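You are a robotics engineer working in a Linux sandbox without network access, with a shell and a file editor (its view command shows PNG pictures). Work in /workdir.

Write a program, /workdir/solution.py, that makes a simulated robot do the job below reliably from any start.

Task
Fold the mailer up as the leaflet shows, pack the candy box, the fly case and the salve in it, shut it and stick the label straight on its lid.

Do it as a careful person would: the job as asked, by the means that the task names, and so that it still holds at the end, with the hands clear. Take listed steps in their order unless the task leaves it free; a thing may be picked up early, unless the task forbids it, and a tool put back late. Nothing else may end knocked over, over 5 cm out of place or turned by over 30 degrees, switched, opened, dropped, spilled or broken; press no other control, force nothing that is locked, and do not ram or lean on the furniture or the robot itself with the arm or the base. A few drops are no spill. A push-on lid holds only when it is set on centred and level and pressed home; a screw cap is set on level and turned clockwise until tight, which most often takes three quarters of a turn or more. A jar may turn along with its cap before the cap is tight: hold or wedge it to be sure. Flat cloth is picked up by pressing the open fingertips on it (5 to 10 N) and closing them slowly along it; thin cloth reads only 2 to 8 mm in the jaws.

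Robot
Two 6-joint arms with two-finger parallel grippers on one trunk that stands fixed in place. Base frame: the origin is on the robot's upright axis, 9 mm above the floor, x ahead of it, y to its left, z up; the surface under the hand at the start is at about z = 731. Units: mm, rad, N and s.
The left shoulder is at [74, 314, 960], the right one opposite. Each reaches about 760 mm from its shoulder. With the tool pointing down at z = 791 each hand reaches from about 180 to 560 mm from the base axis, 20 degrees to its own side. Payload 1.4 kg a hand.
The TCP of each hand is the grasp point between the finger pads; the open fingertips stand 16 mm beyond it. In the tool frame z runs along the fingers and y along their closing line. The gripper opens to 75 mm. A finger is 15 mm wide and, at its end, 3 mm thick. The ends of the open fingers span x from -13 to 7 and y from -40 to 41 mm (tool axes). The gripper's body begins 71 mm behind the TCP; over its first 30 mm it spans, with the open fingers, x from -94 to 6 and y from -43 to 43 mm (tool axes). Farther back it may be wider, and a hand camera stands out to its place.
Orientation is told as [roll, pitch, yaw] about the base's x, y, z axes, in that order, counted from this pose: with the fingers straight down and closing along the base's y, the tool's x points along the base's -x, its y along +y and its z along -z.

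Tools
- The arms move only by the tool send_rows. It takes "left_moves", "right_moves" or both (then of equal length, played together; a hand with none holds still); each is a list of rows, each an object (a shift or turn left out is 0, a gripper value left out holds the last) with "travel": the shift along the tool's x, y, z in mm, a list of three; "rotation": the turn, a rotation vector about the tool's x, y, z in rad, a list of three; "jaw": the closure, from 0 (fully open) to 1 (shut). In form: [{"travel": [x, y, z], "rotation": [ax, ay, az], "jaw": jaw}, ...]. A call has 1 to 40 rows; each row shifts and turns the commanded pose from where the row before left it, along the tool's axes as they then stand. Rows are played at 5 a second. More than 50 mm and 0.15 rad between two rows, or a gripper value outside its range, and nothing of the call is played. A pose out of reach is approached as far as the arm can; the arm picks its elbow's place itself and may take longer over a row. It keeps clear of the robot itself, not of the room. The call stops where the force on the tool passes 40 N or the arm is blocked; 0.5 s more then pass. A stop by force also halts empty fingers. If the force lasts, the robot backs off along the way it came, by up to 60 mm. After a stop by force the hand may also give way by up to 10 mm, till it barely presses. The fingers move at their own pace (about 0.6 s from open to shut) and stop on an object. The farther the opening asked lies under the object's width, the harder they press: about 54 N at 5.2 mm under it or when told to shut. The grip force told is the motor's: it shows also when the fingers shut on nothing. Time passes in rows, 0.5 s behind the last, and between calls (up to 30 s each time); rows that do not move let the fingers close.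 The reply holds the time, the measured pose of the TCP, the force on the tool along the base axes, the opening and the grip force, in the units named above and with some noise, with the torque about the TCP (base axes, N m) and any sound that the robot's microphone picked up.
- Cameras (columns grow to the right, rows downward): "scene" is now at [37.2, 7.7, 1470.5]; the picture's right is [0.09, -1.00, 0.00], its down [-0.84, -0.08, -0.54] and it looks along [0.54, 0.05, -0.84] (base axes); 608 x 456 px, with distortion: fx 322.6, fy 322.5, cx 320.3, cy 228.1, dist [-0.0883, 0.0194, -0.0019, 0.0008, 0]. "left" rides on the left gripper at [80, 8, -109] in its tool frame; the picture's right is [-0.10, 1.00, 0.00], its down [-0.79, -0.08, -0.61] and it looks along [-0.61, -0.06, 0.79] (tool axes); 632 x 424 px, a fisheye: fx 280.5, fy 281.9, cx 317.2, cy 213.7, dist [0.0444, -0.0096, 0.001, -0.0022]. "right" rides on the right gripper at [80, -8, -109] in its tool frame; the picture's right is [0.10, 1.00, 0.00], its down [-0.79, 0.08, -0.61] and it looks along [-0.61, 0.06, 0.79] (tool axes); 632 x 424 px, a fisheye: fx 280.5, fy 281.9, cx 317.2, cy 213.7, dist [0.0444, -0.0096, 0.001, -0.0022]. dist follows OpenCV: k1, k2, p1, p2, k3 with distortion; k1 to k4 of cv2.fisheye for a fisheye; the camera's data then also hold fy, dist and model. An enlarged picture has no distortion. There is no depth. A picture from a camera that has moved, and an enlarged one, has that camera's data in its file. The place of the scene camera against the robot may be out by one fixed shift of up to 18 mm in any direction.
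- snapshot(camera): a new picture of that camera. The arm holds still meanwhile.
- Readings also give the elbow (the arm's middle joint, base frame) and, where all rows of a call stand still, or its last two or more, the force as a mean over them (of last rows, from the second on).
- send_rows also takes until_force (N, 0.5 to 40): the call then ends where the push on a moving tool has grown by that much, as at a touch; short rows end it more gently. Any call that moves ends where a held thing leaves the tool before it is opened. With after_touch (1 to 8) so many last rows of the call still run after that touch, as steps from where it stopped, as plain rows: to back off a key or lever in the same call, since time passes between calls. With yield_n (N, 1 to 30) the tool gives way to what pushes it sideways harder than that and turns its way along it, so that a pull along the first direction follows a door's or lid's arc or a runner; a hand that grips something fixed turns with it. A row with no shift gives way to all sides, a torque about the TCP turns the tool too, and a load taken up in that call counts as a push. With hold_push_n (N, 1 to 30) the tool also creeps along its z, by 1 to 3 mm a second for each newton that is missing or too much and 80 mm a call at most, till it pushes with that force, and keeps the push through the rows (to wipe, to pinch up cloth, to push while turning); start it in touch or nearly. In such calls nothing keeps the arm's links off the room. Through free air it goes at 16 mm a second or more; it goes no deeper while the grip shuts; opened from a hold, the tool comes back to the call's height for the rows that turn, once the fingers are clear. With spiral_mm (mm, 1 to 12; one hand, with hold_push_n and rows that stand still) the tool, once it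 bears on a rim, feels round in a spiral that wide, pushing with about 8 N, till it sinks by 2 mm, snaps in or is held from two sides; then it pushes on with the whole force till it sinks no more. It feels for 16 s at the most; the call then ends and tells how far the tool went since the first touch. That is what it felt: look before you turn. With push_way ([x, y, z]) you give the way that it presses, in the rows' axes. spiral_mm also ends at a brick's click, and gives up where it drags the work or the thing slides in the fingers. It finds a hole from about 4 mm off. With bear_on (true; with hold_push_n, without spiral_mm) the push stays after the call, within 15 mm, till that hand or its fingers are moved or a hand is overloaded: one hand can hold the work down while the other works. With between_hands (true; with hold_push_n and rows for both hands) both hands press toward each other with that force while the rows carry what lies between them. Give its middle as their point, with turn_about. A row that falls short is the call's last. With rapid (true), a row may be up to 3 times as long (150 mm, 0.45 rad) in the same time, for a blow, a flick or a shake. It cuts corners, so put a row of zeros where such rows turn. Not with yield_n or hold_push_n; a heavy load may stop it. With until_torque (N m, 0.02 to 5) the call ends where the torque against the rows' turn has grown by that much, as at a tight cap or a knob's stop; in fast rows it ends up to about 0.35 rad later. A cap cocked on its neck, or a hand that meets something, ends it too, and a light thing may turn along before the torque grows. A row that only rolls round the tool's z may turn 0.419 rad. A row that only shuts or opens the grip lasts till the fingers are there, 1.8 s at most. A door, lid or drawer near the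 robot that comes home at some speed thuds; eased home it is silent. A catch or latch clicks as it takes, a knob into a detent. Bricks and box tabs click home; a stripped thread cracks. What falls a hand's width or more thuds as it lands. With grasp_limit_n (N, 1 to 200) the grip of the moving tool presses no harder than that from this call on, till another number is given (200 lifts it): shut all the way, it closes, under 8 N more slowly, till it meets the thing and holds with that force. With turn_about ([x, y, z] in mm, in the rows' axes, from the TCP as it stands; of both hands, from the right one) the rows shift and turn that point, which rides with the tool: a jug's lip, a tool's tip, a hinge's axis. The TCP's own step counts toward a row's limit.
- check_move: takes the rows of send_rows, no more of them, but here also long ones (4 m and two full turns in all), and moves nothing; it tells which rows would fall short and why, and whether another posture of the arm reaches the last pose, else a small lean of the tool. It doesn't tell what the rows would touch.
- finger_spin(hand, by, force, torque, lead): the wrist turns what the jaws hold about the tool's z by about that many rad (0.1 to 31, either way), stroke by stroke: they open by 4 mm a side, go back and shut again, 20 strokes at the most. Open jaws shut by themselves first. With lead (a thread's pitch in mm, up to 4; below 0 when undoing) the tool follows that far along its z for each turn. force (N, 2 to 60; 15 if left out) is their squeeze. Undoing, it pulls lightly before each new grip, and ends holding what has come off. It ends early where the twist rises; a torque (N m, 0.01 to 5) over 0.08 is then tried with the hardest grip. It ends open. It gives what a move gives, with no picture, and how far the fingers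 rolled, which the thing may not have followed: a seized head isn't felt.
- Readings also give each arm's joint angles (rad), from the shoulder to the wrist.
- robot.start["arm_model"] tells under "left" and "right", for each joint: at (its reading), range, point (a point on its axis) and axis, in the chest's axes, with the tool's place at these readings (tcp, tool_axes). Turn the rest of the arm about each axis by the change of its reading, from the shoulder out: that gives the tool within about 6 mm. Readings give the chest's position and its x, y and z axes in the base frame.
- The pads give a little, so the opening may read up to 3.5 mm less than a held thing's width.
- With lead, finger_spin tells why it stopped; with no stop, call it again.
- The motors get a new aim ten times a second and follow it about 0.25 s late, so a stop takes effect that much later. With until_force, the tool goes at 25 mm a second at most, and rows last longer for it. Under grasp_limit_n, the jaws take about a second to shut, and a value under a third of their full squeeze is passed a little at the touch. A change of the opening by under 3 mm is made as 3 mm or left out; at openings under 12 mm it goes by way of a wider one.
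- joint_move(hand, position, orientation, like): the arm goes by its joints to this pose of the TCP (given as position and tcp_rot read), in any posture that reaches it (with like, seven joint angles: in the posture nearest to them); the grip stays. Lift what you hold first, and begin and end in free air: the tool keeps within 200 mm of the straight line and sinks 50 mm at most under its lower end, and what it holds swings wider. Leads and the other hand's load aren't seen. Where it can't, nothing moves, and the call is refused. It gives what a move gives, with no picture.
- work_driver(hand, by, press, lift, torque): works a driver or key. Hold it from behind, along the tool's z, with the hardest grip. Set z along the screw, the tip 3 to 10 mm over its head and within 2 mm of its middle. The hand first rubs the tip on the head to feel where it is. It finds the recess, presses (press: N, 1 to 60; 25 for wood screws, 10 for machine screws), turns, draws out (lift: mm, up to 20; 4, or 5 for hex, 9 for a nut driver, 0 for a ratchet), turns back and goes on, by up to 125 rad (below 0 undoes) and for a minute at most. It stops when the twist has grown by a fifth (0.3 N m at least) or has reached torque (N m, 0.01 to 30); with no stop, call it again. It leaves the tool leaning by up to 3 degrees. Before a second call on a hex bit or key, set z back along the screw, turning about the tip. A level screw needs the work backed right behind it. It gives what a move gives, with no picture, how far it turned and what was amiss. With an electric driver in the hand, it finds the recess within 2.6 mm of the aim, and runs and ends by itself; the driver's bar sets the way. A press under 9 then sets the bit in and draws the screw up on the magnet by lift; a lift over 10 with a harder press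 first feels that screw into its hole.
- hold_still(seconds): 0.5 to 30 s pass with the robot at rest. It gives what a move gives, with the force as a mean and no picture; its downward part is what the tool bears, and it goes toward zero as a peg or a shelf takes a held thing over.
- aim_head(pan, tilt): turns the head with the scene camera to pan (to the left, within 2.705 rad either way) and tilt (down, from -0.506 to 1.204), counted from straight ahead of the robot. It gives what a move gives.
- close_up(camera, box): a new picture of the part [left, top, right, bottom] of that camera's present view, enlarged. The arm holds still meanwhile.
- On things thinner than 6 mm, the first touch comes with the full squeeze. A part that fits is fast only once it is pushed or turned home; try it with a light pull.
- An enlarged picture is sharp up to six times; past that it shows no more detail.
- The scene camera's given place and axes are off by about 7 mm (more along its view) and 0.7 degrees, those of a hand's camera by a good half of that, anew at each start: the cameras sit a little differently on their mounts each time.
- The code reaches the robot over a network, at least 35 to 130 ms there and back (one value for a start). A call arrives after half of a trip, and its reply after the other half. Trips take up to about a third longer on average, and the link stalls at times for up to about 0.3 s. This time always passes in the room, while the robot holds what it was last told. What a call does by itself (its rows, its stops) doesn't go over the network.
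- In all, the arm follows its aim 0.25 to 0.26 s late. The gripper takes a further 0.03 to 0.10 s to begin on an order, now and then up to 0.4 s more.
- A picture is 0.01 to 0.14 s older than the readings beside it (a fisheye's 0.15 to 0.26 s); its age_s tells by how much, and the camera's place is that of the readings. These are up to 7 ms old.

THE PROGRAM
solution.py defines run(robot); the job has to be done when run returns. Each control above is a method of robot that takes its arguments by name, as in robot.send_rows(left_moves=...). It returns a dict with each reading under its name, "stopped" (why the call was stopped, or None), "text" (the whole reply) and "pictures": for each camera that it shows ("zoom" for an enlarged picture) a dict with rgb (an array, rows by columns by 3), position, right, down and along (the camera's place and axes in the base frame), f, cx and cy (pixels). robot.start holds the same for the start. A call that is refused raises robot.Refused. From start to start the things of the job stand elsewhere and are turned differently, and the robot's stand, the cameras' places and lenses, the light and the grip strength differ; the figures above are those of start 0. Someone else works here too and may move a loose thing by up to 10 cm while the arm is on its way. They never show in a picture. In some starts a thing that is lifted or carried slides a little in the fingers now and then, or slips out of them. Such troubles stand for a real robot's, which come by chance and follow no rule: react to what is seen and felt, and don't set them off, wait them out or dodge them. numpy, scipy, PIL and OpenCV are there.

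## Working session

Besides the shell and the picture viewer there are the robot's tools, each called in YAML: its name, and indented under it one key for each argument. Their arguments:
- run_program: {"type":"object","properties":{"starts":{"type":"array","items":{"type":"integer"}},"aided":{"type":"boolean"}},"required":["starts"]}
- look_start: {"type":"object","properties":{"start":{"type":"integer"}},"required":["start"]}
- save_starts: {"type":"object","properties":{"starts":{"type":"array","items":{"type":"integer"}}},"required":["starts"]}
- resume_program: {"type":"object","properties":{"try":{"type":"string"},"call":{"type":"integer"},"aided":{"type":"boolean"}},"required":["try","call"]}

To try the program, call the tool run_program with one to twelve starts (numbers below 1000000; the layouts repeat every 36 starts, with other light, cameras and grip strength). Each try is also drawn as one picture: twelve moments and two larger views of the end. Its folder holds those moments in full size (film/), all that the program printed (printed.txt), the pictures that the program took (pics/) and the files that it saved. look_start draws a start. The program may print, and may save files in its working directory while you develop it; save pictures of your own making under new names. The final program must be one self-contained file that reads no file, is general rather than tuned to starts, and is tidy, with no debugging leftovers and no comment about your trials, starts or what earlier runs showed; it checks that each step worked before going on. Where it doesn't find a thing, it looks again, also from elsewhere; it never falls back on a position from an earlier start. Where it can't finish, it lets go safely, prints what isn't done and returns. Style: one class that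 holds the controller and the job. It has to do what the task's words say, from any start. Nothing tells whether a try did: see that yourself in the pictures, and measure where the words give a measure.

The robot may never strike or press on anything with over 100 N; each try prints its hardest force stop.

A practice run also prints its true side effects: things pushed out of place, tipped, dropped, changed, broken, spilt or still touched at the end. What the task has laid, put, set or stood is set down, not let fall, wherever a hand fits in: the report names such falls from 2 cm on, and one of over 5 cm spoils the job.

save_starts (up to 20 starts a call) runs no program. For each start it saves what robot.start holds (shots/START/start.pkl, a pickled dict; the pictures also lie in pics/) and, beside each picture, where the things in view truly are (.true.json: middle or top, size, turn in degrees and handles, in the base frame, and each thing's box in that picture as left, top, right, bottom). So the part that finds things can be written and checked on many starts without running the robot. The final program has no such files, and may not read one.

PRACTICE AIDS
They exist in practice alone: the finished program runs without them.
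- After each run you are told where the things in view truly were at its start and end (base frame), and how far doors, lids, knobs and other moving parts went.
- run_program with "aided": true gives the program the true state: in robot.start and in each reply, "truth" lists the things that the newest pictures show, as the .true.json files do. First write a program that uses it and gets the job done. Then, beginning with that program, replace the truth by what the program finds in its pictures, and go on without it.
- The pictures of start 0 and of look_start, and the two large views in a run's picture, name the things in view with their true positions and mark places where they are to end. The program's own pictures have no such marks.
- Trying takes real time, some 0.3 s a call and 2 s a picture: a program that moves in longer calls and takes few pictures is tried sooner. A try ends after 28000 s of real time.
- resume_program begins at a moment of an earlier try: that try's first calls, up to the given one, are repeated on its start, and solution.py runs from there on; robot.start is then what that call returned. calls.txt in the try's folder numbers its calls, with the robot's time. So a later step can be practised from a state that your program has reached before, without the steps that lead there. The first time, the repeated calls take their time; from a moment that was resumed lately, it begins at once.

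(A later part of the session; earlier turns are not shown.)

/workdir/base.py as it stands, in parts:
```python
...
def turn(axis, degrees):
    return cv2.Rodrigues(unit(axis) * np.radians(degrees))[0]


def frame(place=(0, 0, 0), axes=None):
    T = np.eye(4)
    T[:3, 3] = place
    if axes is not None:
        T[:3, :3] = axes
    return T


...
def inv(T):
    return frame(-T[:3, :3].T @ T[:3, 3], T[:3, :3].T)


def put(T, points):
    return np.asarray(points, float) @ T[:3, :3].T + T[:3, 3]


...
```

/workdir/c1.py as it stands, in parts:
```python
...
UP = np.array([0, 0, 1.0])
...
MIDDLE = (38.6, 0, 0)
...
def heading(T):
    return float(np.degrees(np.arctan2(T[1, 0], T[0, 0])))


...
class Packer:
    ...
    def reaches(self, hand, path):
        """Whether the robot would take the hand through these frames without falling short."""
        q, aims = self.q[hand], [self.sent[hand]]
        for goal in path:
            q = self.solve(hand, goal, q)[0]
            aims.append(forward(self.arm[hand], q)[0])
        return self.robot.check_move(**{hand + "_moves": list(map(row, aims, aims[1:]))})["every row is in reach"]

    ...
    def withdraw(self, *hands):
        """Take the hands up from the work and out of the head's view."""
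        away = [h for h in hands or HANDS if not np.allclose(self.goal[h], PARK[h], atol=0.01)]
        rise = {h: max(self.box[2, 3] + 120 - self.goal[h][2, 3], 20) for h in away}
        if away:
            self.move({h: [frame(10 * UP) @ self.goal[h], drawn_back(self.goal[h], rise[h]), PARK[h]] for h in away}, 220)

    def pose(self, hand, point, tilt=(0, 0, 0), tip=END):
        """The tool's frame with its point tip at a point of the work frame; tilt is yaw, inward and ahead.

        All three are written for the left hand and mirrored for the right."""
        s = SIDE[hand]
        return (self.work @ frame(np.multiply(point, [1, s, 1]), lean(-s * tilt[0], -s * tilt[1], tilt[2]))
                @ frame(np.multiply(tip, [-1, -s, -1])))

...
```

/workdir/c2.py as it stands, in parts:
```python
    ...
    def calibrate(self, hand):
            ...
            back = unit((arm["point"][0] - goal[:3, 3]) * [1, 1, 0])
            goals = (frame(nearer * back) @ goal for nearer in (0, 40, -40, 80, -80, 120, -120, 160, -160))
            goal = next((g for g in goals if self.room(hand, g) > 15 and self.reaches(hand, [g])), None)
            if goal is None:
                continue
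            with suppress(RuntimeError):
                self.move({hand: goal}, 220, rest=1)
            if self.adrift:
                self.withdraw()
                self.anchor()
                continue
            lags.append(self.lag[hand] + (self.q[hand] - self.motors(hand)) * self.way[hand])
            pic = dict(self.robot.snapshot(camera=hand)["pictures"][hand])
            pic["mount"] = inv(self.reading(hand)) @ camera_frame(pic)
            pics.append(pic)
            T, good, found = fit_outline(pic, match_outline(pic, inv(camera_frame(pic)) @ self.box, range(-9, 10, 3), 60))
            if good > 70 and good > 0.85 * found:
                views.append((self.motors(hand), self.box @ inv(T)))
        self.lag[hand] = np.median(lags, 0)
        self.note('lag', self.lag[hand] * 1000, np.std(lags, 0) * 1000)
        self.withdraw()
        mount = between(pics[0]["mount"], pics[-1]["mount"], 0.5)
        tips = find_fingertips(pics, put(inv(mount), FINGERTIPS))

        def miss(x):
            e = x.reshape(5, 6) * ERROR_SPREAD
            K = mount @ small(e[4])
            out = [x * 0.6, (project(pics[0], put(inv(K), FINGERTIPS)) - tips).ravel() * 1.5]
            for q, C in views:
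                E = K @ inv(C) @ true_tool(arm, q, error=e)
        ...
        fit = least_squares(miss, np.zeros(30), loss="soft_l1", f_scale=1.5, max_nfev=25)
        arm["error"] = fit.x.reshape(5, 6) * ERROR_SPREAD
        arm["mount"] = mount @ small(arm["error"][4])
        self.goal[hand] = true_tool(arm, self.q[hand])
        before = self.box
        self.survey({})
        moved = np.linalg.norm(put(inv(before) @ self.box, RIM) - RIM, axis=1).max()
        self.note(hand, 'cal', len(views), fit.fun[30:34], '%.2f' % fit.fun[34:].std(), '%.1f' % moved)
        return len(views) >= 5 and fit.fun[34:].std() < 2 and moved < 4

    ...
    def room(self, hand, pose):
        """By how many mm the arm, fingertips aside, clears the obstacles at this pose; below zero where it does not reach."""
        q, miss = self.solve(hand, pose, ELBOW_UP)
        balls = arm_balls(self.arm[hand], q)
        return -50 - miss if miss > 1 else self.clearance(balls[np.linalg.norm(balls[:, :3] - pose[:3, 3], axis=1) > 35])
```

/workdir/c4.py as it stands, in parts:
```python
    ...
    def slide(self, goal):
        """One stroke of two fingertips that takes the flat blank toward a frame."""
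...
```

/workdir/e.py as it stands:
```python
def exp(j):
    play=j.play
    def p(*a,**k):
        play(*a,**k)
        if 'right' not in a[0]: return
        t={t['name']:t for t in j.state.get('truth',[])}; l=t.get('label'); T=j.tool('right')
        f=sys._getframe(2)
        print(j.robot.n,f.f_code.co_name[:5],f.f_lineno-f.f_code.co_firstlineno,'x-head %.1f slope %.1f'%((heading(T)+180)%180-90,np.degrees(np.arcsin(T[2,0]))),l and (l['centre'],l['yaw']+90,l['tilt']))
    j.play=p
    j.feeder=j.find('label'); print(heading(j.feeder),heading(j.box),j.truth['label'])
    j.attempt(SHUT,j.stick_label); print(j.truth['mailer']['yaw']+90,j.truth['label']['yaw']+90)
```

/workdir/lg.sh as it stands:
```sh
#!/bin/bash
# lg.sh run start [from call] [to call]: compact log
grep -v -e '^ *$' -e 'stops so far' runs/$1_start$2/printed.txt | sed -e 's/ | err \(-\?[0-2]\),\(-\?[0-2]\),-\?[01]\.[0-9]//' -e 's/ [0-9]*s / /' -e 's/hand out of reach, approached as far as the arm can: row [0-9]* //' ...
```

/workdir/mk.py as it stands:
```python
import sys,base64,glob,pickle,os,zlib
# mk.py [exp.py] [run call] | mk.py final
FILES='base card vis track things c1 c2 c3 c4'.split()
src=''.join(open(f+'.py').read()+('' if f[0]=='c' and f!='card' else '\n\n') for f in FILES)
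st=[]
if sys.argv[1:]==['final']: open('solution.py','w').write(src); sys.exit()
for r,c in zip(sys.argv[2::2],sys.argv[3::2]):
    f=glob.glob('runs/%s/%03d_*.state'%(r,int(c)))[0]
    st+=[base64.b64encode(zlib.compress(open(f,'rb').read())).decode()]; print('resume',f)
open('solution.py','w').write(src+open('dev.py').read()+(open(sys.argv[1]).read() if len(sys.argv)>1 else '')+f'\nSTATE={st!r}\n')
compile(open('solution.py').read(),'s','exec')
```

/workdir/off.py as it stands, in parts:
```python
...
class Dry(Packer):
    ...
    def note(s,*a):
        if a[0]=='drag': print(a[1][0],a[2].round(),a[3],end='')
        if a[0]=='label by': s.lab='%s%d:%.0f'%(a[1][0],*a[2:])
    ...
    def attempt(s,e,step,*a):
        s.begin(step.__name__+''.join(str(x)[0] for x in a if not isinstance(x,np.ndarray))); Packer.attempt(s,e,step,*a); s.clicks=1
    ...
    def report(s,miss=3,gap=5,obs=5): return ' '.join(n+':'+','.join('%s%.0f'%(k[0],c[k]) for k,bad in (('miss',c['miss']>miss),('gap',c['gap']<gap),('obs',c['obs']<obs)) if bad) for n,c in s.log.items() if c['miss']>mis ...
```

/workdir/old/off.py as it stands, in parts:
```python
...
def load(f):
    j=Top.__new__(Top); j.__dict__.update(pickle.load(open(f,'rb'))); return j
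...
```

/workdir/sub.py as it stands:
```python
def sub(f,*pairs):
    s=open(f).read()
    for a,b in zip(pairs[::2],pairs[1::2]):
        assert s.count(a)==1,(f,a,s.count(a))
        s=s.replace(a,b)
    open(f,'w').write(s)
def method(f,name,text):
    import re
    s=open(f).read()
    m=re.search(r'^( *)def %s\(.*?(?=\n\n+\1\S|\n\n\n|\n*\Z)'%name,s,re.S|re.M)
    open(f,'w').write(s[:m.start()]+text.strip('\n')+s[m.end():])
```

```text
truly, at the start (base frame, mm): mailer middle [480.0, -120.0, 741.0], turned -83.0 degrees; candy box middle [409.0, 145.0, 748.0], turned -107.0 degrees; mailer inside top [484.0, -120.0, 742.0], turned -83.0 degrees; fly case middle [465.0, 305.0, 748.0], turned 105.0 degrees; salve middle [382.0, 256.0, 748.0], turned 66.0 degrees; label middle [627.0, -377.0, 815.0], turned -49.0 degrees; mailer left inner wall middle [456.0, 64.0, 741.0], turned to -0.0 degrees (shut 90.0, open 0.0); mailer left front ear middle [387.0, -19.0, 741.0], turned to -0.0 degrees (shut 90.0, open 0.0); mailer left wall top middle [460.0, 33.0, 741.0], turned to -0.0 degrees (shut 90.0, open 0.0); mailer left outer wall middle [464.0, 1.0, 741.0], turned to -0.0 degrees (shut 90.0, open 0.0); mailer left back ear middle [544.0, 1.0, 741.0], turned to 0.0 degrees (shut 90.0, open 0.0); mailer front wall middle [400.0, -131.0, 741.0], turned to -0.0 degrees (shut 90.0, open 0.0); mailer right inner wall middle [504.0, -305.0, 741.0], turned to 0.0 degrees (shut 90.0, open 0.0); mailer right front ear middle [416.0, -242.0, 741.0], turned to -0.0 degrees (shut 90.0, open 0.0); mailer right wall top middle [500.0, -274.0, 741.0], turned to -0.0 degrees (shut 90.0, open 0.0); mailer right outer wall middle [496.0, -242.0, 741.0], turned to -0.0 degrees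 (shut 90.0, open 0.0)
truly, at the end (base frame, mm): mailer middle [480.0, -120.0, 741.0], turned -83.0 degrees; candy box middle [409.0, 145.0, 748.0], turned -107.0 degrees; mailer inside top [484.0, -120.0, 742.0], turned -83.0 degrees; fly case middle [465.0, 305.0, 748.0], turned 105.0 degrees; salve middle [382.0, 256.0, 748.0], turned 66.0 degrees; label middle [627.0, -377.0, 815.0], turned -49.0 degrees; mailer right front ear middle [416.0, -242.0, 741.0], turned to -0.0 degrees (shut 90.0, open 0.0); mailer right inner wall middle [504.0, -305.0, 741.0], turned to 0.0 degrees (shut 90.0, open 0.0); mailer right wall top middle [500.0, -274.0, 741.0], turned to -0.0 degrees (shut 90.0, open 0.0); mailer right outer wall middle [496.0, -242.0, 741.0], turned to -0.0 degrees (shut 90.0, open 0.0); mailer front wall middle [400.0, -131.0, 741.0], turned to -0.0 degrees (shut 90.0, open 0.0)
truly, parts that move: mailer left inner wall turns from 90 (shut) to 0 (open) degrees: -0 at the start, -0 to -0 on the way, -0 at the end; mailer left front ear turns from 90 (shut) to 0 (open) degrees: -0 at the start, -0 to -0 on the way, -0 at the end; mailer left wall top turns from 90 (shut) to 0 (open) degrees: -0 at the start, -0 to -0 on the way, -0 at the end; mailer left outer wall turns from 90 (shut) to 0 (open) degrees: -0 at the start, -0 to -0 on the way, -0 at the end; mailer left back ear turns from 90 (shut) to 0 (open) degrees: 0 at the start, 0 to 0 on the way, 0 at the end; mailer front wall turns from 90 (shut) to 0 (open) degrees: -0 at the start, -0 to -0 on the way, -0 at the end; mailer right inner wall turns from 90 (shut) to 0 (open) degrees: 0 at the start, 0 to 0 on the way, 0 at the end; mailer right front ear turns from 90 (shut) to 0 (open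) degrees: -0 at the start, -0 to -0 on the way, -0 at the end

start 0: the program ran to its end; ended at 11 s after 77 calls; force stops 0; side effects: none; picture: runs/086_start0/film.png
truly, at the start (base frame, mm): mailer middle [456.0, 27.0, 733.0], turned -88.0 degrees; candy box middle [550.0, 343.0, 740.0], turned -52.0 degrees; mailer inside top [460.0, 27.0, 734.0], turned -88.0 degrees; fly case middle [601.0, 231.0, 740.0], turned 12.0 degrees; salve middle [554.0, 446.0, 740.0], turned 72.0 degrees; label middle [427.0, -286.0, 807.0], turned -68.0 degrees; mailer right front ear middle [381.0, -88.0, 733.0], turned to -0.0 degrees (shut 90.0, open 0.0); mailer front wall middle [376.0, 24.0, 733.0], turned to 0.0 degrees (shut 90.0, open 0.0); mailer right outer wall middle [461.0, -95.0, 733.0], turned to -0.0 degrees (shut 90.0, open 0.0); mailer left front ear middle [373.0, 136.0, 733.0], turned to -0.0 degrees (shut 90.0, open 0.0); mailer right wall top middle [462.0, -128.0, 733.0], turned to -0.0 degrees (shut 90.0, open 0.0); mailer right inner wall middle [463.0, -159.0, 733.0], turned to -0.0 degrees (shut 90.0, open 0.0); mailer left outer wall middle [451.0, 150.0, 733.0], turned to -0.0 degrees (shut 90.0, open 0.0); mailer right back ear middle [539.0, -82.0, 733.0], turned to 0.0 degrees (shut 90.0, open 0.0); label feeder middle [470.0, -269.0, 769.0], turned -68.0 degrees; mailer back wall middle [537.0, 30.0, 733.0], turned to -0.0 degrees (shut 90.0, open 0.0)
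truly, at the end (base frame, mm): mailer middle [456.0, 27.0, 733.0], turned -88.0 degrees; candy box middle [550.0, 343.0, 740.0], turned -52.0 degrees; mailer inside top [460.0, 27.0, 734.0], turned -88.0 degrees; fly case middle [601.0, 231.0, 740.0], turned 12.0 degrees; salve middle [554.0, 446.0, 740.0], turned 72.0 degrees; label middle [427.0, -286.0, 807.0], turned -68.0 degrees; label feeder middle [470.0, -269.0, 769.0], turned -68.0 degrees; mailer left inner wall middle [449.0, 213.0, 733.0], turned to -0.0 degrees (shut 90.0, open 0.0); mailer left front ear middle [373.0, 136.0, 733.0], turned to -0.0 degrees (shut 90.0, open 0.0); mailer left wall top middle [450.0, 182.0, 733.0], turned to -0.0 degrees (shut 90.0, open 0.0); mailer left outer wall middle [451.0, 150.0, 733.0], turned to -0.0 degrees (shut 90.0, open 0.0); mailer right inner wall middle [463.0, -159.0, 733.0], turned to -0.0 degrees (shut 90.0, open 0.0); mailer right front ear middle [381.0, -88.0, 733.0], turned to -0.0 degrees (shut 90.0, open 0.0); mailer right wall top middle [462.0, -128.0, 733.0], turned to -0.0 degrees (shut 90.0, open 0.0)
truly, parts that move: mailer right front ear turns from 90 (shut) to 0 (open) degrees: -0 at the start, -0 to -0 on the way, -0 at the end; mailer front wall turns from 90 (shut) to 0 (open) degrees: 0 at the start, 0 to 0 on the way, 0 at the end; mailer right outer wall turns from 90 (shut) to 0 (open) degrees: -0 at the start, -0 to -0 on the way, -0 at the end; mailer left front ear turns from 90 (shut) to 0 (open) degrees: -0 at the start, -0 to -0 on the way, -0 at the end; mailer right wall top turns from 90 (shut) to 0 (open) degrees: -0 at the start, -0 to -0 on the way, -0 at the end; mailer right inner wall turns from 90 (shut) to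 0 (open) degrees: -0 at the start, -0 to -0 on the way, -0 at the end; mailer left outer wall turns from 90 (shut) to 0 (open) degrees: -0 at the start, -0 to -0 on the way, -0 at the end; mailer right back ear turns from 90 (shut) to 0 (open) degrees: 0 at the start, 0 to 0 on the way, 0 at the end

start 2: the program ran to its end; ended at 7 s after 12 calls; force stops 0; side effects: none; picture: runs/086_start2/film.png
truly, at the start (base frame, mm): mailer middle [307.0, 38.0, 751.0], turned -93.0 degrees; candy box middle [430.0, 409.0, 758.0], turned -62.0 degrees; mailer inside top [311.0, 38.0, 752.0], turned -93.0 degrees; fly case middle [444.0, 262.0, 758.0], turned -171.0 degrees; salve middle [282.0, 352.0, 758.0], turned -90.0 degrees; label middle [338.0, -286.0, 825.0], turned -66.0 degrees; mailer right front ear middle [223.0, -70.0, 751.0], turned to -0.0 degrees (shut 90.0, open 0.0); mailer right outer wall middle [302.0, -84.0, 751.0], turned to -0.0 degrees (shut 90.0, open 0.0); mailer front wall middle [227.0, 42.0, 751.0], turned to 0.0 degrees (shut 90.0, open 0.0); mailer right wall top middle [301.0, -116.0, 751.0], turned to -0.0 degrees (shut 90.0, open 0.0); mailer left inner wall middle [316.0, 224.0, 751.0], turned to -0.0 degrees (shut 90.0, open 0.0); mailer right inner wall middle [299.0, -148.0, 751.0], turned to -0.0 degrees (shut 90.0, open 0.0); mailer right back ear middle [381.0, -78.0, 751.0], turned to 0.0 degrees (shut 90.0, open 0.0); mailer left wall top middle [314.0, 193.0, 751.0], turned to -0.0 degrees (shut 90.0, open 0.0); mailer back wall middle [388.0, 35.0, 751.0], turned to -0.0 degrees (shut 90.0, open 0.0); mailer left outer wall middle [313.0, 161.0, 751.0], turned to -0.0 degrees (shut 90.0,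 open 0.0)
truly, at the end (base frame, mm): mailer middle [307.0, 38.0, 751.0], turned -93.0 degrees; candy box middle [430.0, 409.0, 758.0], turned -62.0 degrees; mailer inside top [311.0, 38.0, 752.0], turned -93.0 degrees; fly case middle [444.0, 262.0, 758.0], turned -171.0 degrees; salve middle [282.0, 352.0, 758.0], turned -90.0 degrees; label middle [338.0, -286.0, 825.0], turned -66.0 degrees; label feeder middle [380.0, -267.0, 787.0], turned -66.0 degrees; mailer left inner wall middle [316.0, 224.0, 751.0], turned to -0.0 degrees (shut 90.0, open 0.0); mailer left wall top middle [314.0, 193.0, 751.0], turned to -0.0 degrees (shut 90.0, open 0.0); mailer left front ear middle [233.0, 154.0, 751.0], turned to -0.0 degrees (shut 90.0, open 0.0); mailer left outer wall middle [313.0, 161.0, 751.0], turned to -0.0 degrees (shut 90.0, open 0.0); mailer right inner wall middle [299.0, -148.0, 751.0], turned to -0.0 degrees (shut 90.0, open 0.0); mailer right wall top middle [301.0, -116.0, 751.0], turned to -0.0 degrees (shut 90.0, open 0.0); mailer left back ear middle [391.0, 147.0, 751.0], turned to 0.0 degrees (shut 90.0, open 0.0); mailer leaflet middle [593.0, 483.0, 882.0], turned -82.0 degrees; mailer right outer wall middle [302.0, -84.0, 751.0], turned to -0.0 degrees (shut 90.0, open 0.0)
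truly, parts that move: mailer right front ear turns from 90 (shut) to 0 (open) degrees: -0 at the start, -0 to -0 on the way, -0 at the end; mailer right outer wall turns from 90 (shut) to 0 (open) degrees: -0 at the start, -0 to -0 on the way, -0 at the end; mailer front wall turns from 90 (shut) to 0 (open) degrees: 0 at the start, 0 to 0 on the way, 0 at the end; mailer right wall top turns from 90 (shut) to 0 (open) degrees: -0 at the start, -0 to -0 on the way, -0 at the end; mailer left inner wall turns from 90 (shut) to 0 (open) degrees: -0 at the start, -0 to -0 on the way, -0 at the end; mailer right inner wall turns from 90 (shut) to 0 (open) degrees: -0 at the start, -0 to -0 on the way, -0 at the end; mailer right back ear turns from 90 (shut) to 0 (open) degrees: 0 at the start, 0 to 0 on the way, 0 at the end; mailer left wall top turns from 90 (shut) to 0 (open) degrees: -0 at the start, -0 to -0 on the way, -0 at the end

start 18: the program ran to its end; ended at 14 s after 65 calls; force stops 0; side effects: none; picture: runs/086_start18/film.png
truly, at the start (base frame, mm): mailer middle [539.0, -32.0, 739.0], turned 137.0 degrees; candy box middle [462.0, 242.0, 746.0], turned 107.0 degrees; mailer inside top [536.0, -35.0, 741.0], turned 137.0 degrees; fly case middle [342.0, 308.0, 746.0], turned 84.0 degrees; salve middle [438.0, 392.0, 746.0], turned -99.0 degrees; label middle [260.0, -344.0, 813.0], turned -90.0 degrees; label feeder middle [305.0, -344.0, 775.0], turned -90.0 degrees; mailer right inner wall middle [403.0, 95.0, 739.0], turned to -0.0 degrees (shut 90.0, open 0.0); mailer right wall top middle [426.0, 74.0, 739.0], turned to -0.0 degrees (shut 90.0, open 0.0); mailer right outer wall middle [450.0, 52.0, 739.0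], turned to -0.0 degrees (shut 90.0, open 0.0); mailer right back ear middle [403.0, -13.0, 739.0], turned to 0.0 degrees (shut 90.0, open 0.0); mailer tuck flap middle [378.0, -203.0, 739.0], turned to -0.0 degrees (shut 90.0, open 0.0); mailer right front ear middle [512.0, 102.0, 739.0], turned to -0.0 degrees (shut 90.0, open 0.0); mailer right lid wing middle [355.0, -78.0, 739.0], turned to 0.0 degrees (shut 90.0, open 0.0); mailer left lid wing middle [505.0, -219.0, 739.0], turned to 0.0 degrees (shut 90.0, open 0.0); mailer lid middle [430.0, -149.0, 739.0], turned to -0.0 degrees (shut 90.0, open 0.0)
truly, at the end (base frame, mm): mailer middle [539.0, -32.0, 739.0], turned 137.0 degrees; candy box middle [462.0, 242.0, 746.0], turned 107.0 degrees; mailer inside top [536.0, -35.0, 741.0], turned 137.0 degrees; fly case middle [342.0, 308.0, 746.0], turned 84.0 degrees; salve middle [438.0, 392.0, 746.0], turned -99.0 degrees; label middle [260.0, -344.0, 813.0], turned -90.0 degrees; label feeder middle [305.0, -344.0, 775.0], turned -90.0 degrees; mailer tuck flap middle [378.0, -203.0, 739.0], turned to -0.0 degrees (shut 90.0, open 0.0); mailer lid middle [430.0, -149.0, 739.0], turned to -0.0 degrees (shut 90.0, open 0.0); mailer left lid wing middle [505.0, -219.0, 739.0], turned to 0.0 degrees (shut 90.0, open 0.0); mailer right inner wall middle [403.0, 95.0, 739.0], turned to -0.0 degrees (shut 90.0, open 0.0); mailer right lid wing middle [355.0, -78.0, 739.0], turned to 0.0 degrees (shut 90.0, open 0.0); mailer right wall top middle [426.0, 74.0, 739.0], turned to -0.0 degrees (shut 90.0, open 0.0)
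truly, parts that move: mailer right inner wall turns from 90 (shut) to 0 (open) degrees: -0 at the start, -0 to -0 on the way, -0 at the end; mailer right wall top turns from 90 (shut) to 0 (open) degrees: -0 at the start, -0 to -0 on the way, -0 at the end; mailer right outer wall turns from 90 (shut) to 0 (open) degrees: -0 at the start, -0 to -0 on the way, -0 at the end; mailer right back ear turns from 90 (shut) to 0 (open) degrees: 0 at the start, 0 to 0 on the way, 0 at the end; mailer tuck flap turns from 90 (shut) to 0 (open) degrees: -0 at the start, -0 to -0 on the way, -0 at the end; mailer right front ear turns from 90 (shut) to 0 (open) degrees: -0 at the start, -0 to -0 on the way, -0 at the end; mailer right lid wing turns from 90 (shut) to 0 (open) degrees: 0 at the start, 0 to 0 on the way, 0 at the end; mailer left lid wing turns from 90 (shut) to 0 (open) degrees: 0 at the start, 0 to 0 on the way, 0 at the end

start 24: the program ran to its end; ended at 10 s after 64 calls; force stops 0; side effects: none; picture: runs/086_start24/film.png
truly, at the start (base frame, mm): mailer middle [486.0, -141.0, 743.0], turned 122.0 degrees; candy box middle [474.0, 316.0, 750.0], turned 177.0 degrees; mailer inside top [483.0, -143.0, 744.0], turned 122.0 degrees; fly case middle [572.0, 164.0, 750.0], turned -65.0 degrees; salve middle [572.0, 287.0, 750.0], turned 165.0 degrees; label middle [425.0, -437.0, 817.0], turned -78.0 degrees; mailer right lid wing middle [296.0, -137.0, 743.0], turned to 0.0 degrees (shut 90.0, open 0.0); mailer right back ear middle [360.0, -87.0, 743.0], turned to 0.0 degrees (shut 90.0, open 0.0); mailer lid middle [350.0, -225.0, 743.0], turned to -0.0 degrees (shut 90.0, open 0.0); mailer back wall middle [418.0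, -184.0, 743.0], turned to -0.0 degrees (shut 90.0, open 0.0); mailer tuck flap middle [286.0, -264.0, 743.0], turned to -0.0 degrees (shut 90.0, open 0.0); mailer right outer wall middle [422.0, -37.0, 743.0], turned to -0.0 degrees (shut 90.0, open 0.0); mailer right wall top middle [405.0, -10.0, 743.0], turned to -0.0 degrees (shut 90.0, open 0.0); mailer right inner wall middle [389.0, 17.0, 743.0], turned to -0.0 degrees (shut 90.0, open 0.0); mailer left lid wing middle [404.0, -313.0, 743.0], turned to 0.0 degrees (shut 90.0, open 0.0); mailer left back ear middle [478.0, -279.0, 743.0], turned to 0.0 degrees (shut 90.0, open 0.0)
truly, at the end (base frame, mm): mailer middle [486.0, -141.0, 743.0], turned 122.0 degrees; candy box middle [474.0, 316.0, 750.0], turned 177.0 degrees; mailer inside top [483.0, -143.0, 744.0], turned 122.0 degrees; fly case middle [572.0, 164.0, 750.0], turned -65.0 degrees; salve middle [572.0, 287.0, 750.0], turned 165.0 degrees; label middle [425.0, -437.0, 817.0], turned -78.0 degrees; mailer tuck flap middle [286.0, -264.0, 743.0], turned to -0.0 degrees (shut 90.0, open 0.0); mailer left lid wing middle [404.0, -313.0, 743.0], turned to 0.0 degrees (shut 90.0, open 0.0); label feeder middle [470.0, -427.0, 779.0], turned -78.0 degrees; mailer lid middle [350.0, -225.0, 743.0], turned to -0.0 degrees (shut 90.0, open 0.0); mailer left back ear middle [478.0, -279.0, 743.0], turned to 0.0 degrees (shut 90.0, open 0.0); mailer right lid wing middle [296.0, -137.0, 743.0], turned to 0.0 degrees (shut 90.0, open 0.0); mailer back wall middle [418.0, -184.0, 743.0], turned to -0.0 degrees (shut 90.0, open 0.0); mailer right back ear middle [360.0, -87.0, 743.0], turned to 0.0 degrees (shut 90.0, open 0.0); mailer left outer wall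 middle [550.0, -246.0, 743.0], turned to -0.0 degrees (shut 90.0, open 0.0); mailer left wall top middle [567.0, -273.0, 743.0], turned to -0.0 degrees (shut 90.0, open 0.0)
truly, parts that move: mailer right lid wing turns from 90 (shut) to 0 (open) degrees: 0 at the start, 0 to 0 on the way, 0 at the end; mailer right back ear turns from 90 (shut) to 0 (open) degrees: 0 at the start, 0 to 0 on the way, 0 at the end; mailer lid turns from 90 (shut) to 0 (open) degrees: -0 at the start, -0 to -0 on the way, -0 at the end; mailer back wall turns from 90 (shut) to 0 (open) degrees: -0 at the start, -0 to -0 on the way, -0 at the end; mailer tuck flap turns from 90 (shut) to 0 (open) degrees: -0 at the start, -0 to -0 on the way, -0 at the end; mailer right outer wall turns from 90 (shut) to 0 (open) degrees: -0 at the start, -0 to -0 on the way, -0 at the end; mailer right wall top turns from 90 (shut) to 0 (open) degrees: -0 at the start, -0 to -0 on the way, -0 at the end; mailer right inner wall turns from 90 (shut) to 0 (open) degrees: -0 at the start, -0 to -0 on the way, -0 at the end

start 3: the program ran to its end; ended at 6 s after 35 calls; force stops 0; side effects: none; picture: runs/086_start3/film.png
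truly, at the start (base frame, mm): mailer middle [372.0, 61.0, 732.0], turned -98.0 degrees; candy box middle [373.0, 482.0, 739.0], turned 21.0 degrees; mailer inside top [376.0, 61.0, 733.0], turned -98.0 degrees; fly case middle [251.0, 395.0, 739.0], turned -74.0 degrees; salve middle [270.0, 281.0, 739.0], turned -98.0 degrees; label middle [517.0, -245.0, 806.0], turned -83.0 degrees; mailer left inner wall middle [398.0, 246.0, 732.0], turned to -0.0 degrees (shut 90.0, open 0.0); mailer left wall top middle [394.0, 215.0, 732.0], turned to -0.0 degrees (shut 90.0, open 0.0); mailer left front ear middle [309.0, 184.0, 732.0], turned to -0.0 degrees (shut 90.0, open 0.0); label feeder middle [563.0, -239.0, 768.0], turned -83.0 degrees; mailer left outer wall middle [389.0, 182.0, 732.0], turned to -0.0 degrees (shut 90.0, open 0.0); mailer leaflet middle [554.0, 493.0, 863.0], turned -82.0 degrees; mailer left back ear middle [466.0, 161.0, 732.0], turned to 0.0 degrees (shut 90.0, open 0.0); mailer right inner wall middle [346.0, -123.0, 732.0], turned to -0.0 degrees (shut 90.0, open 0.0); mailer front wall middle [293.0, 72.0, 732.0], turned to 0.0 degrees (shut 90.0, open 0.0); mailer right wall top middle [350.0, -92.0, 732.0], turned to -0.0 degrees (shut 90.0, open 0.0)
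truly, at the end (base frame, mm): mailer middle [372.0, 61.0, 732.0], turned -98.0 degrees; candy box middle [373.0, 482.0, 739.0], turned 21.0 degrees; mailer inside top [376.0, 61.0, 733.0], turned -98.0 degrees; fly case middle [251.0, 395.0, 739.0], turned -74.0 degrees; salve middle [270.0, 281.0, 739.0], turned -98.0 degrees; label middle [517.0, -245.0, 806.0], turned -83.0 degrees; mailer left inner wall middle [398.0, 246.0, 732.0], turned to -0.0 degrees (shut 90.0, open 0.0); mailer left front ear middle [309.0, 184.0, 732.0], turned to -0.0 degrees (shut 90.0, open 0.0); mailer left wall top middle [394.0, 215.0, 732.0], turned to -0.0 degrees (shut 90.0, open 0.0); mailer leaflet middle [554.0, 493.0, 863.0], turned -82.0 degrees; mailer left outer wall middle [389.0, 182.0, 732.0], turned to -0.0 degrees (shut 90.0, open 0.0); mailer right inner wall middle [346.0, -123.0, 732.0], turned to -0.0 degrees (shut 90.0, open 0.0); mailer left back ear middle [466.0, 161.0, 732.0], turned to 0.0 degrees (shut 90.0, open 0.0); mailer front wall middle [293.0, 72.0, 732.0], turned to 0.0 degrees (shut 90.0, open 0.0); mailer right wall top middle [350.0, -92.0, 732.0], turned to -0.0 degrees (shut 90.0, open 0.0); label feeder middle [563.0, -239.0, 768.0], turned -83.0 degrees
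truly, parts that move: mailer left inner wall turns from 90 (shut) to 0 (open) degrees: -0 at the start, -0 to -0 on the way, -0 at the end; mailer left wall top turns from 90 (shut) to 0 (open) degrees: -0 at the start, -0 to -0 on the way, -0 at the end; mailer left front ear turns from 90 (shut) to 0 (open) degrees: -0 at the start, -0 to -0 on the way, -0 at the end; mailer left outer wall turns from 90 (shut) to 0 (open) degrees: -0 at the start, -0 to -0 on the way, -0 at the end; mailer left back ear turns from 90 (shut) to 0 (open) degrees: 0 at the start, 0 to 0 on the way, 0 at the end; mailer right inner wall turns from 90 (shut) to 0 (open) degrees: -0 at the start, -0 to -0 on the way, -0 at the end; mailer front wall turns from 90 (shut) to 0 (open) degrees: 0 at the start, 0 to 0 on the way, 0 at the end; mailer right wall top turns from 90 (shut) to 0 (open) degrees: -0 at the start, -0 to -0 on the way, -0 at the end
```

```bash
cd /workdir && ./lg.sh 086 0 | cut -c1-300; grep -rh 'every row' runs/0[0-8]*/printed.txt | sort -u | head -3 | cut -c1-600
```

```text
numpy/_core/fromnumeric.py:3860: RuntimeWarning: Mean of empty slice.
  return _methods._mean(a, axis=axis, dtype=dtype,
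numpy/_core/_methods.py:144: RuntimeWarning: invalid value encountered in s
  ret = ret.dtype.type(ret / rcount)
numpy/_core/_methods.py:222: RuntimeWarning: Degrees of freedom <= 0 for sl
  ret = _var(a, axis=axis, dtype=dtype, out=out, ddof=ddof,
numpy/_core/_methods.py:180: RuntimeWarning: invalid value encountered in d
  arrmean = um.true_divide(arrmean, div, out=arrmean,
numpy/_core/_methods.py:214: RuntimeWarning: invalid value encountered in s
  ret = ret.dtype.type(ret / rcount)
  # lag nan nan
EXC IndexError('list index out of range') [('exp', 1780), ('do_job', 1688), ('prepare', 1670), ('<genexpr>', 1670), ('calibrate', 967)]
EXC KeyError('every row is in reach') [('exp', 1780), ('do_job', 1688), ('prepare', 1670), ('<genexpr>', 1670), ('calibrate', 948), ('<genexpr>', 948), ('reaches', 701)]
['stopped', 'text', 'every row is in reach', 'truth', 'pictures']
every row is in reach
```

```bash
cd /workdir && cat > /tmp/p.py <<'E'
from sub import *
sub('c1.py','''        return self.robot.check_move(**{hand + "_moves": list(map(row, aims, aims[1:]))})["every row is in reach"]''',
'''        return "every row is in reach" in self.robot.check_move(**{hand + "_moves": list(map(row, aims, aims[1:]))})["text"]''')
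sub('c2.py','''        self.lag[hand] = np.median(lags, 0)
        self.note('lag', self.lag[hand] * 1000, np.std(lags, 0) * 1000)
        self.withdraw()
''','''        self.withdraw()
        if len(views) < 5:
            return False
        self.lag[hand] = np.median(lags, 0)
''','return len(views) >= 5 and fit','return fit')
E
PYTHONPATH=. python3 /tmp/p.py; echo 'def exp(j): j.prepare()' > e.py; python3 mk.py e.py
```

```text
(no output)
```

run_program:
  starts: [28]
  aided: true

```text
start 28: the program ran to its end; ended at 209 s after 171 calls; force stops 0; side effects: none; picture: runs/087_start28/film.png
truly, at the start (base frame, mm): mailer middle [503.0, 26.0, 737.0], turned 27.0 degrees; candy box middle [338.0, 345.0, 744.0], turned -98.0 degrees; mailer inside top [501.0, 30.0, 739.0], turned 27.0 degrees; fly case middle [410.0, 492.0, 744.0], turned 44.0 degrees; salve middle [227.0, 289.0, 744.0], turned -144.0 degrees; label middle [399.0, -206.0, 811.0], turned -120.0 degrees; mailer tuck flap middle [396.0, 235.0, 737.0], turned to -0.0 degrees (shut 90.0, open 0.0); label feeder middle [438.0, -229.0, 773.0], turned -120.0 degrees; mailer lid middle [430.0, 168.0, 737.0], turned to -0.0 degrees (shut 90.0, open 0.0); mailer leaflet middle [593.0, 488.0, 868.0], turned -89.0 degrees; mailer right lid wing middle [522.0, 215.0, 737.0], turned to 0.0 degrees (shut 90.0, open 0.0); mailer left lid wing middle [338.0, 122.0, 737.0], turned to 0.0 degrees (shut 90.0, open 0.0); mailer back wall middle [466.0, 98.0, 737.0], turned to -0.0 degrees (shut 90.0, open 0.0); mailer right back ear middle [567.0, 148.0, 737.0], turned to 0.0 degrees (shut 90.0, open 0.0); mailer left back ear middle [366.0, 45.0, 737.0], turned to 0.0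 degrees (shut 90.0, open 0.0); mailer left front ear middle [438.0, -95.0, 737.0], turned to -0.0 degrees (shut 90.0, open 0.0)
truly, at the end (base frame, mm): mailer middle [420.0, 67.0, 737.0], turned -83.0 degrees; candy box middle [338.0, 345.0, 744.0], turned -98.0 degrees; mailer inside top [424.0, 67.0, 739.0], turned -83.0 degrees; fly case middle [410.0, 492.0, 744.0], turned 44.0 degrees; salve middle [227.0, 289.0, 744.0], turned -144.0 degrees; label middle [351.0, -201.0, 811.0], turned -113.0 degrees; label feeder middle [393.0, -219.0, 773.0], turned -113.0 degrees; mailer left inner wall middle [396.0, 252.0, 737.0], turned to -0.0 degrees (shut 90.0, open 0.0); mailer left wall top middle [400.0, 220.0, 737.0], turned to 0.2 degrees (shut 90.0, open 0.0); mailer left front ear middle [327.0, 168.0, 737.0], turned to 0.0 degrees (shut 90.0, open 0.0); mailer left outer wall middle [404.0, 188.0, 737.0], turned to -0.0 degrees (shut 90.0, open 0.0); mailer leaflet middle [593.0, 488.0, 868.0], turned -89.0 degrees; mailer left back ear middle [484.0, 189.0, 737.0], turned to 0.0 degrees (shut 90.0, open 0.0); mailer front wall middle [340.0, 56.0, 737.0], turned to 0.0 degrees (shut 90.0, open 0.0); mailer right inner wall middle [444.0, -118.0, 737.0], turned to 0.0 degrees (shut 90.0, open 0.0)
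truly, parts that move: mailer tuck flap turns from 90 (shut) to 0 (open) degrees: -0 at the start, -0 to -0 on the way, 0 at the end; mailer lid turns from 90 (shut) to 0 (open) degrees: -0 at the start, -0 to -0 on the way, 0 at the end; mailer right lid wing turns from 90 (shut) to 0 (open) degrees: 0 at the start, 0 to 0 on the way, 0 at the end; mailer left lid wing turns from 90 (shut) to 0 (open) degrees: 0 at the start, 0 to 0 on the way, 0 at the end; mailer back wall turns from 90 (shut) to 0 (open) degrees: -0 at the start, -0 to 0.1 on the way, 0 at the end; mailer right back ear turns from 90 (shut) to 0 (open) degrees: 0 at the start, 0 to 0 on the way, 0 at the end; mailer left back ear turns from 90 (shut) to 0 (open) degrees: 0 at the start, 0 to 0 on the way, 0 at the end; mailer left front ear turns from 90 (shut) to 0 (open) degrees: -0 at the start, -0 to -0 on the way, 0 at the end
```

```bash
cd /workdir && ./lg.sh 087 28 | cut -c1-200
```

```text
[39 look] at 521,35,117
  # left cal 10 [-2.3 -0.6  1.3 -0.8] 0.50 0.2
[71 look] at 521,35,117
  # right cal 9 [-0.4 -0.1  0.9 -0.8] 0.46 0.1
  # recentre [-18.4  -5.8 -16.2] [-18.2  -8.6  -5.8]
[90 slide] at 589,8,118
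[100 slide] at 583,7,83
[110 slide] at 587,20,58
[121 slide] at 596,55,39
[131 slide] at 592,52,29
[141 slide] at 573,44,24
[151 slide] at 565,43,16
[161 slide] at 441,66,13
[171 slide] at 420,70,8
```

```bash
cd /workdir && cat > t.py <<'E'
exec(open('off.py').read())
fs=sorted(glob.glob('runs/087_start28/*slide.state'))
for f in fs[:6]:
    j=Dry(); d=pickle.load(open(f,'rb')); j.__dict__.update(d); 
    if f==fs[0]: print(j.feeder[:3,3],heading(j.feeder),d['truth'].get('label feeder')); spot=frame([620,45,j.box[2,3]],turn(UP,6))@inv(frame(MIDDLE))
    rub=j.rub; j.rub=lambda tr,ti:(print(ti,put(j.work,tr['right'][::4]*[1,-1,1])[:,:2].ravel(),[round(j.room('right',j.pose('right',p,ti['right']))) for p in tr['right']]),rub(tr,ti))
    j.attempt({},j.slide,spot); print(f[-16:],j.report(),d['truth'].get('label feeder',{}).get('centre'))
E
python3 t.py;  awk '$1>=82 && $1<=171' runs/087_start28/trace.txt | grep rub:9 | awk '{print $1,$11,$13,$15}' | awk 'NR%5==3||NR%5==0' | tr '\n' ';'
```

```text
[ 399.5 -202.9  800.1] -30.465545654296875 {'name': 'label feeder', 'centre': [438.0, -229.0, 773.0], 'size': [120.0, 118.0, 75.0], 'yaw': -120.0, 'tilt': 0, 'foot_top_z': [736.0, 811.0]}
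{'left': (50, 25, 12), 'right': (10, 10, 0)} [ 525.7 -112.9  478.2  -32.7] [33, 33, 34, 41, 61]
/090_slide.state slide:m3,o-9 [438.0, -229.0, 773.0]
{'left': (10, 22, 8), 'right': (50, 25, 12)} [ 684.6  -83.7  597.8 -115.2] [-61, -60, -56, -52, -13]
/100_slide.state slide:m22,o-16 [438.0, -229.0, 773.0]
{'left': (50, 25, 12), 'right': (50, 25, 12)} [ 640.2 -105.4  530.8  -89.8] [-54, -53, -16, -16, -16]
/110_slide.state slide:m11,o-17 [433.0, -229.0, 773.0]
{'left': (50, 25, 12), 'right': (50, 25, 12)} [606.9 -81.2 515.7 -78.6] [-51, -12, -16, -16, -16]
/121_slide.state slide:m4,o-17 [393.0, -219.0, 773.0]
{'left': (50, 25, 12), 'right': (10, 22, 8)} [576.7 -83.6 515.7 -78.6] [19, 19, 14, 11, 10]
/131_slide.state slide:m4,o5 [393.0, -219.0, 773.0]
{'left': (50, 25, 12), 'right': (10, 22, 8)} [547.6 -89.7 515.7 -78.6] [12, 11, 10, 10, 10]
/141_slide.state  [393.0, -219.0, 773.0]
85 -30,162,-0 -1,4,1 -9,3,4;87 -14,170,-9 -12,5,-8 -4,0,4;95 -115,103,4 4,-6,5 8,-1,4;97 -144,70,1 -5,-8,3 -1,1,2;105 18,162,5 4,1,7 10,-2,4;107 4,158,16 32,-3,17 14,0,4;115 -2,150,30 60,-4,32 18,1,5;117 -116,120,8 -10,-20,10 6,-2,3;126 -96,135,6 -5,-12,8 7,-3,4;128 -140,140,3 -10,-2,4 3,0,5;136 -93,142,3 6,1,5 9,-1,4;138 -124,140,2 5,3,4 8,0,4;146 -101,135,3 -3,-1,4 5,-1,3;148 -116,134,2 5,2,4 6,2,5;156 -129,125,2 -1,1,4 5,-1,2;158 -195,114,-0 -14,1,1 2,-1,1;166 -26,131,4 -1,-1,5 8,-3,3;168 -46,132,2 -6,2,3 2,2,3;
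```

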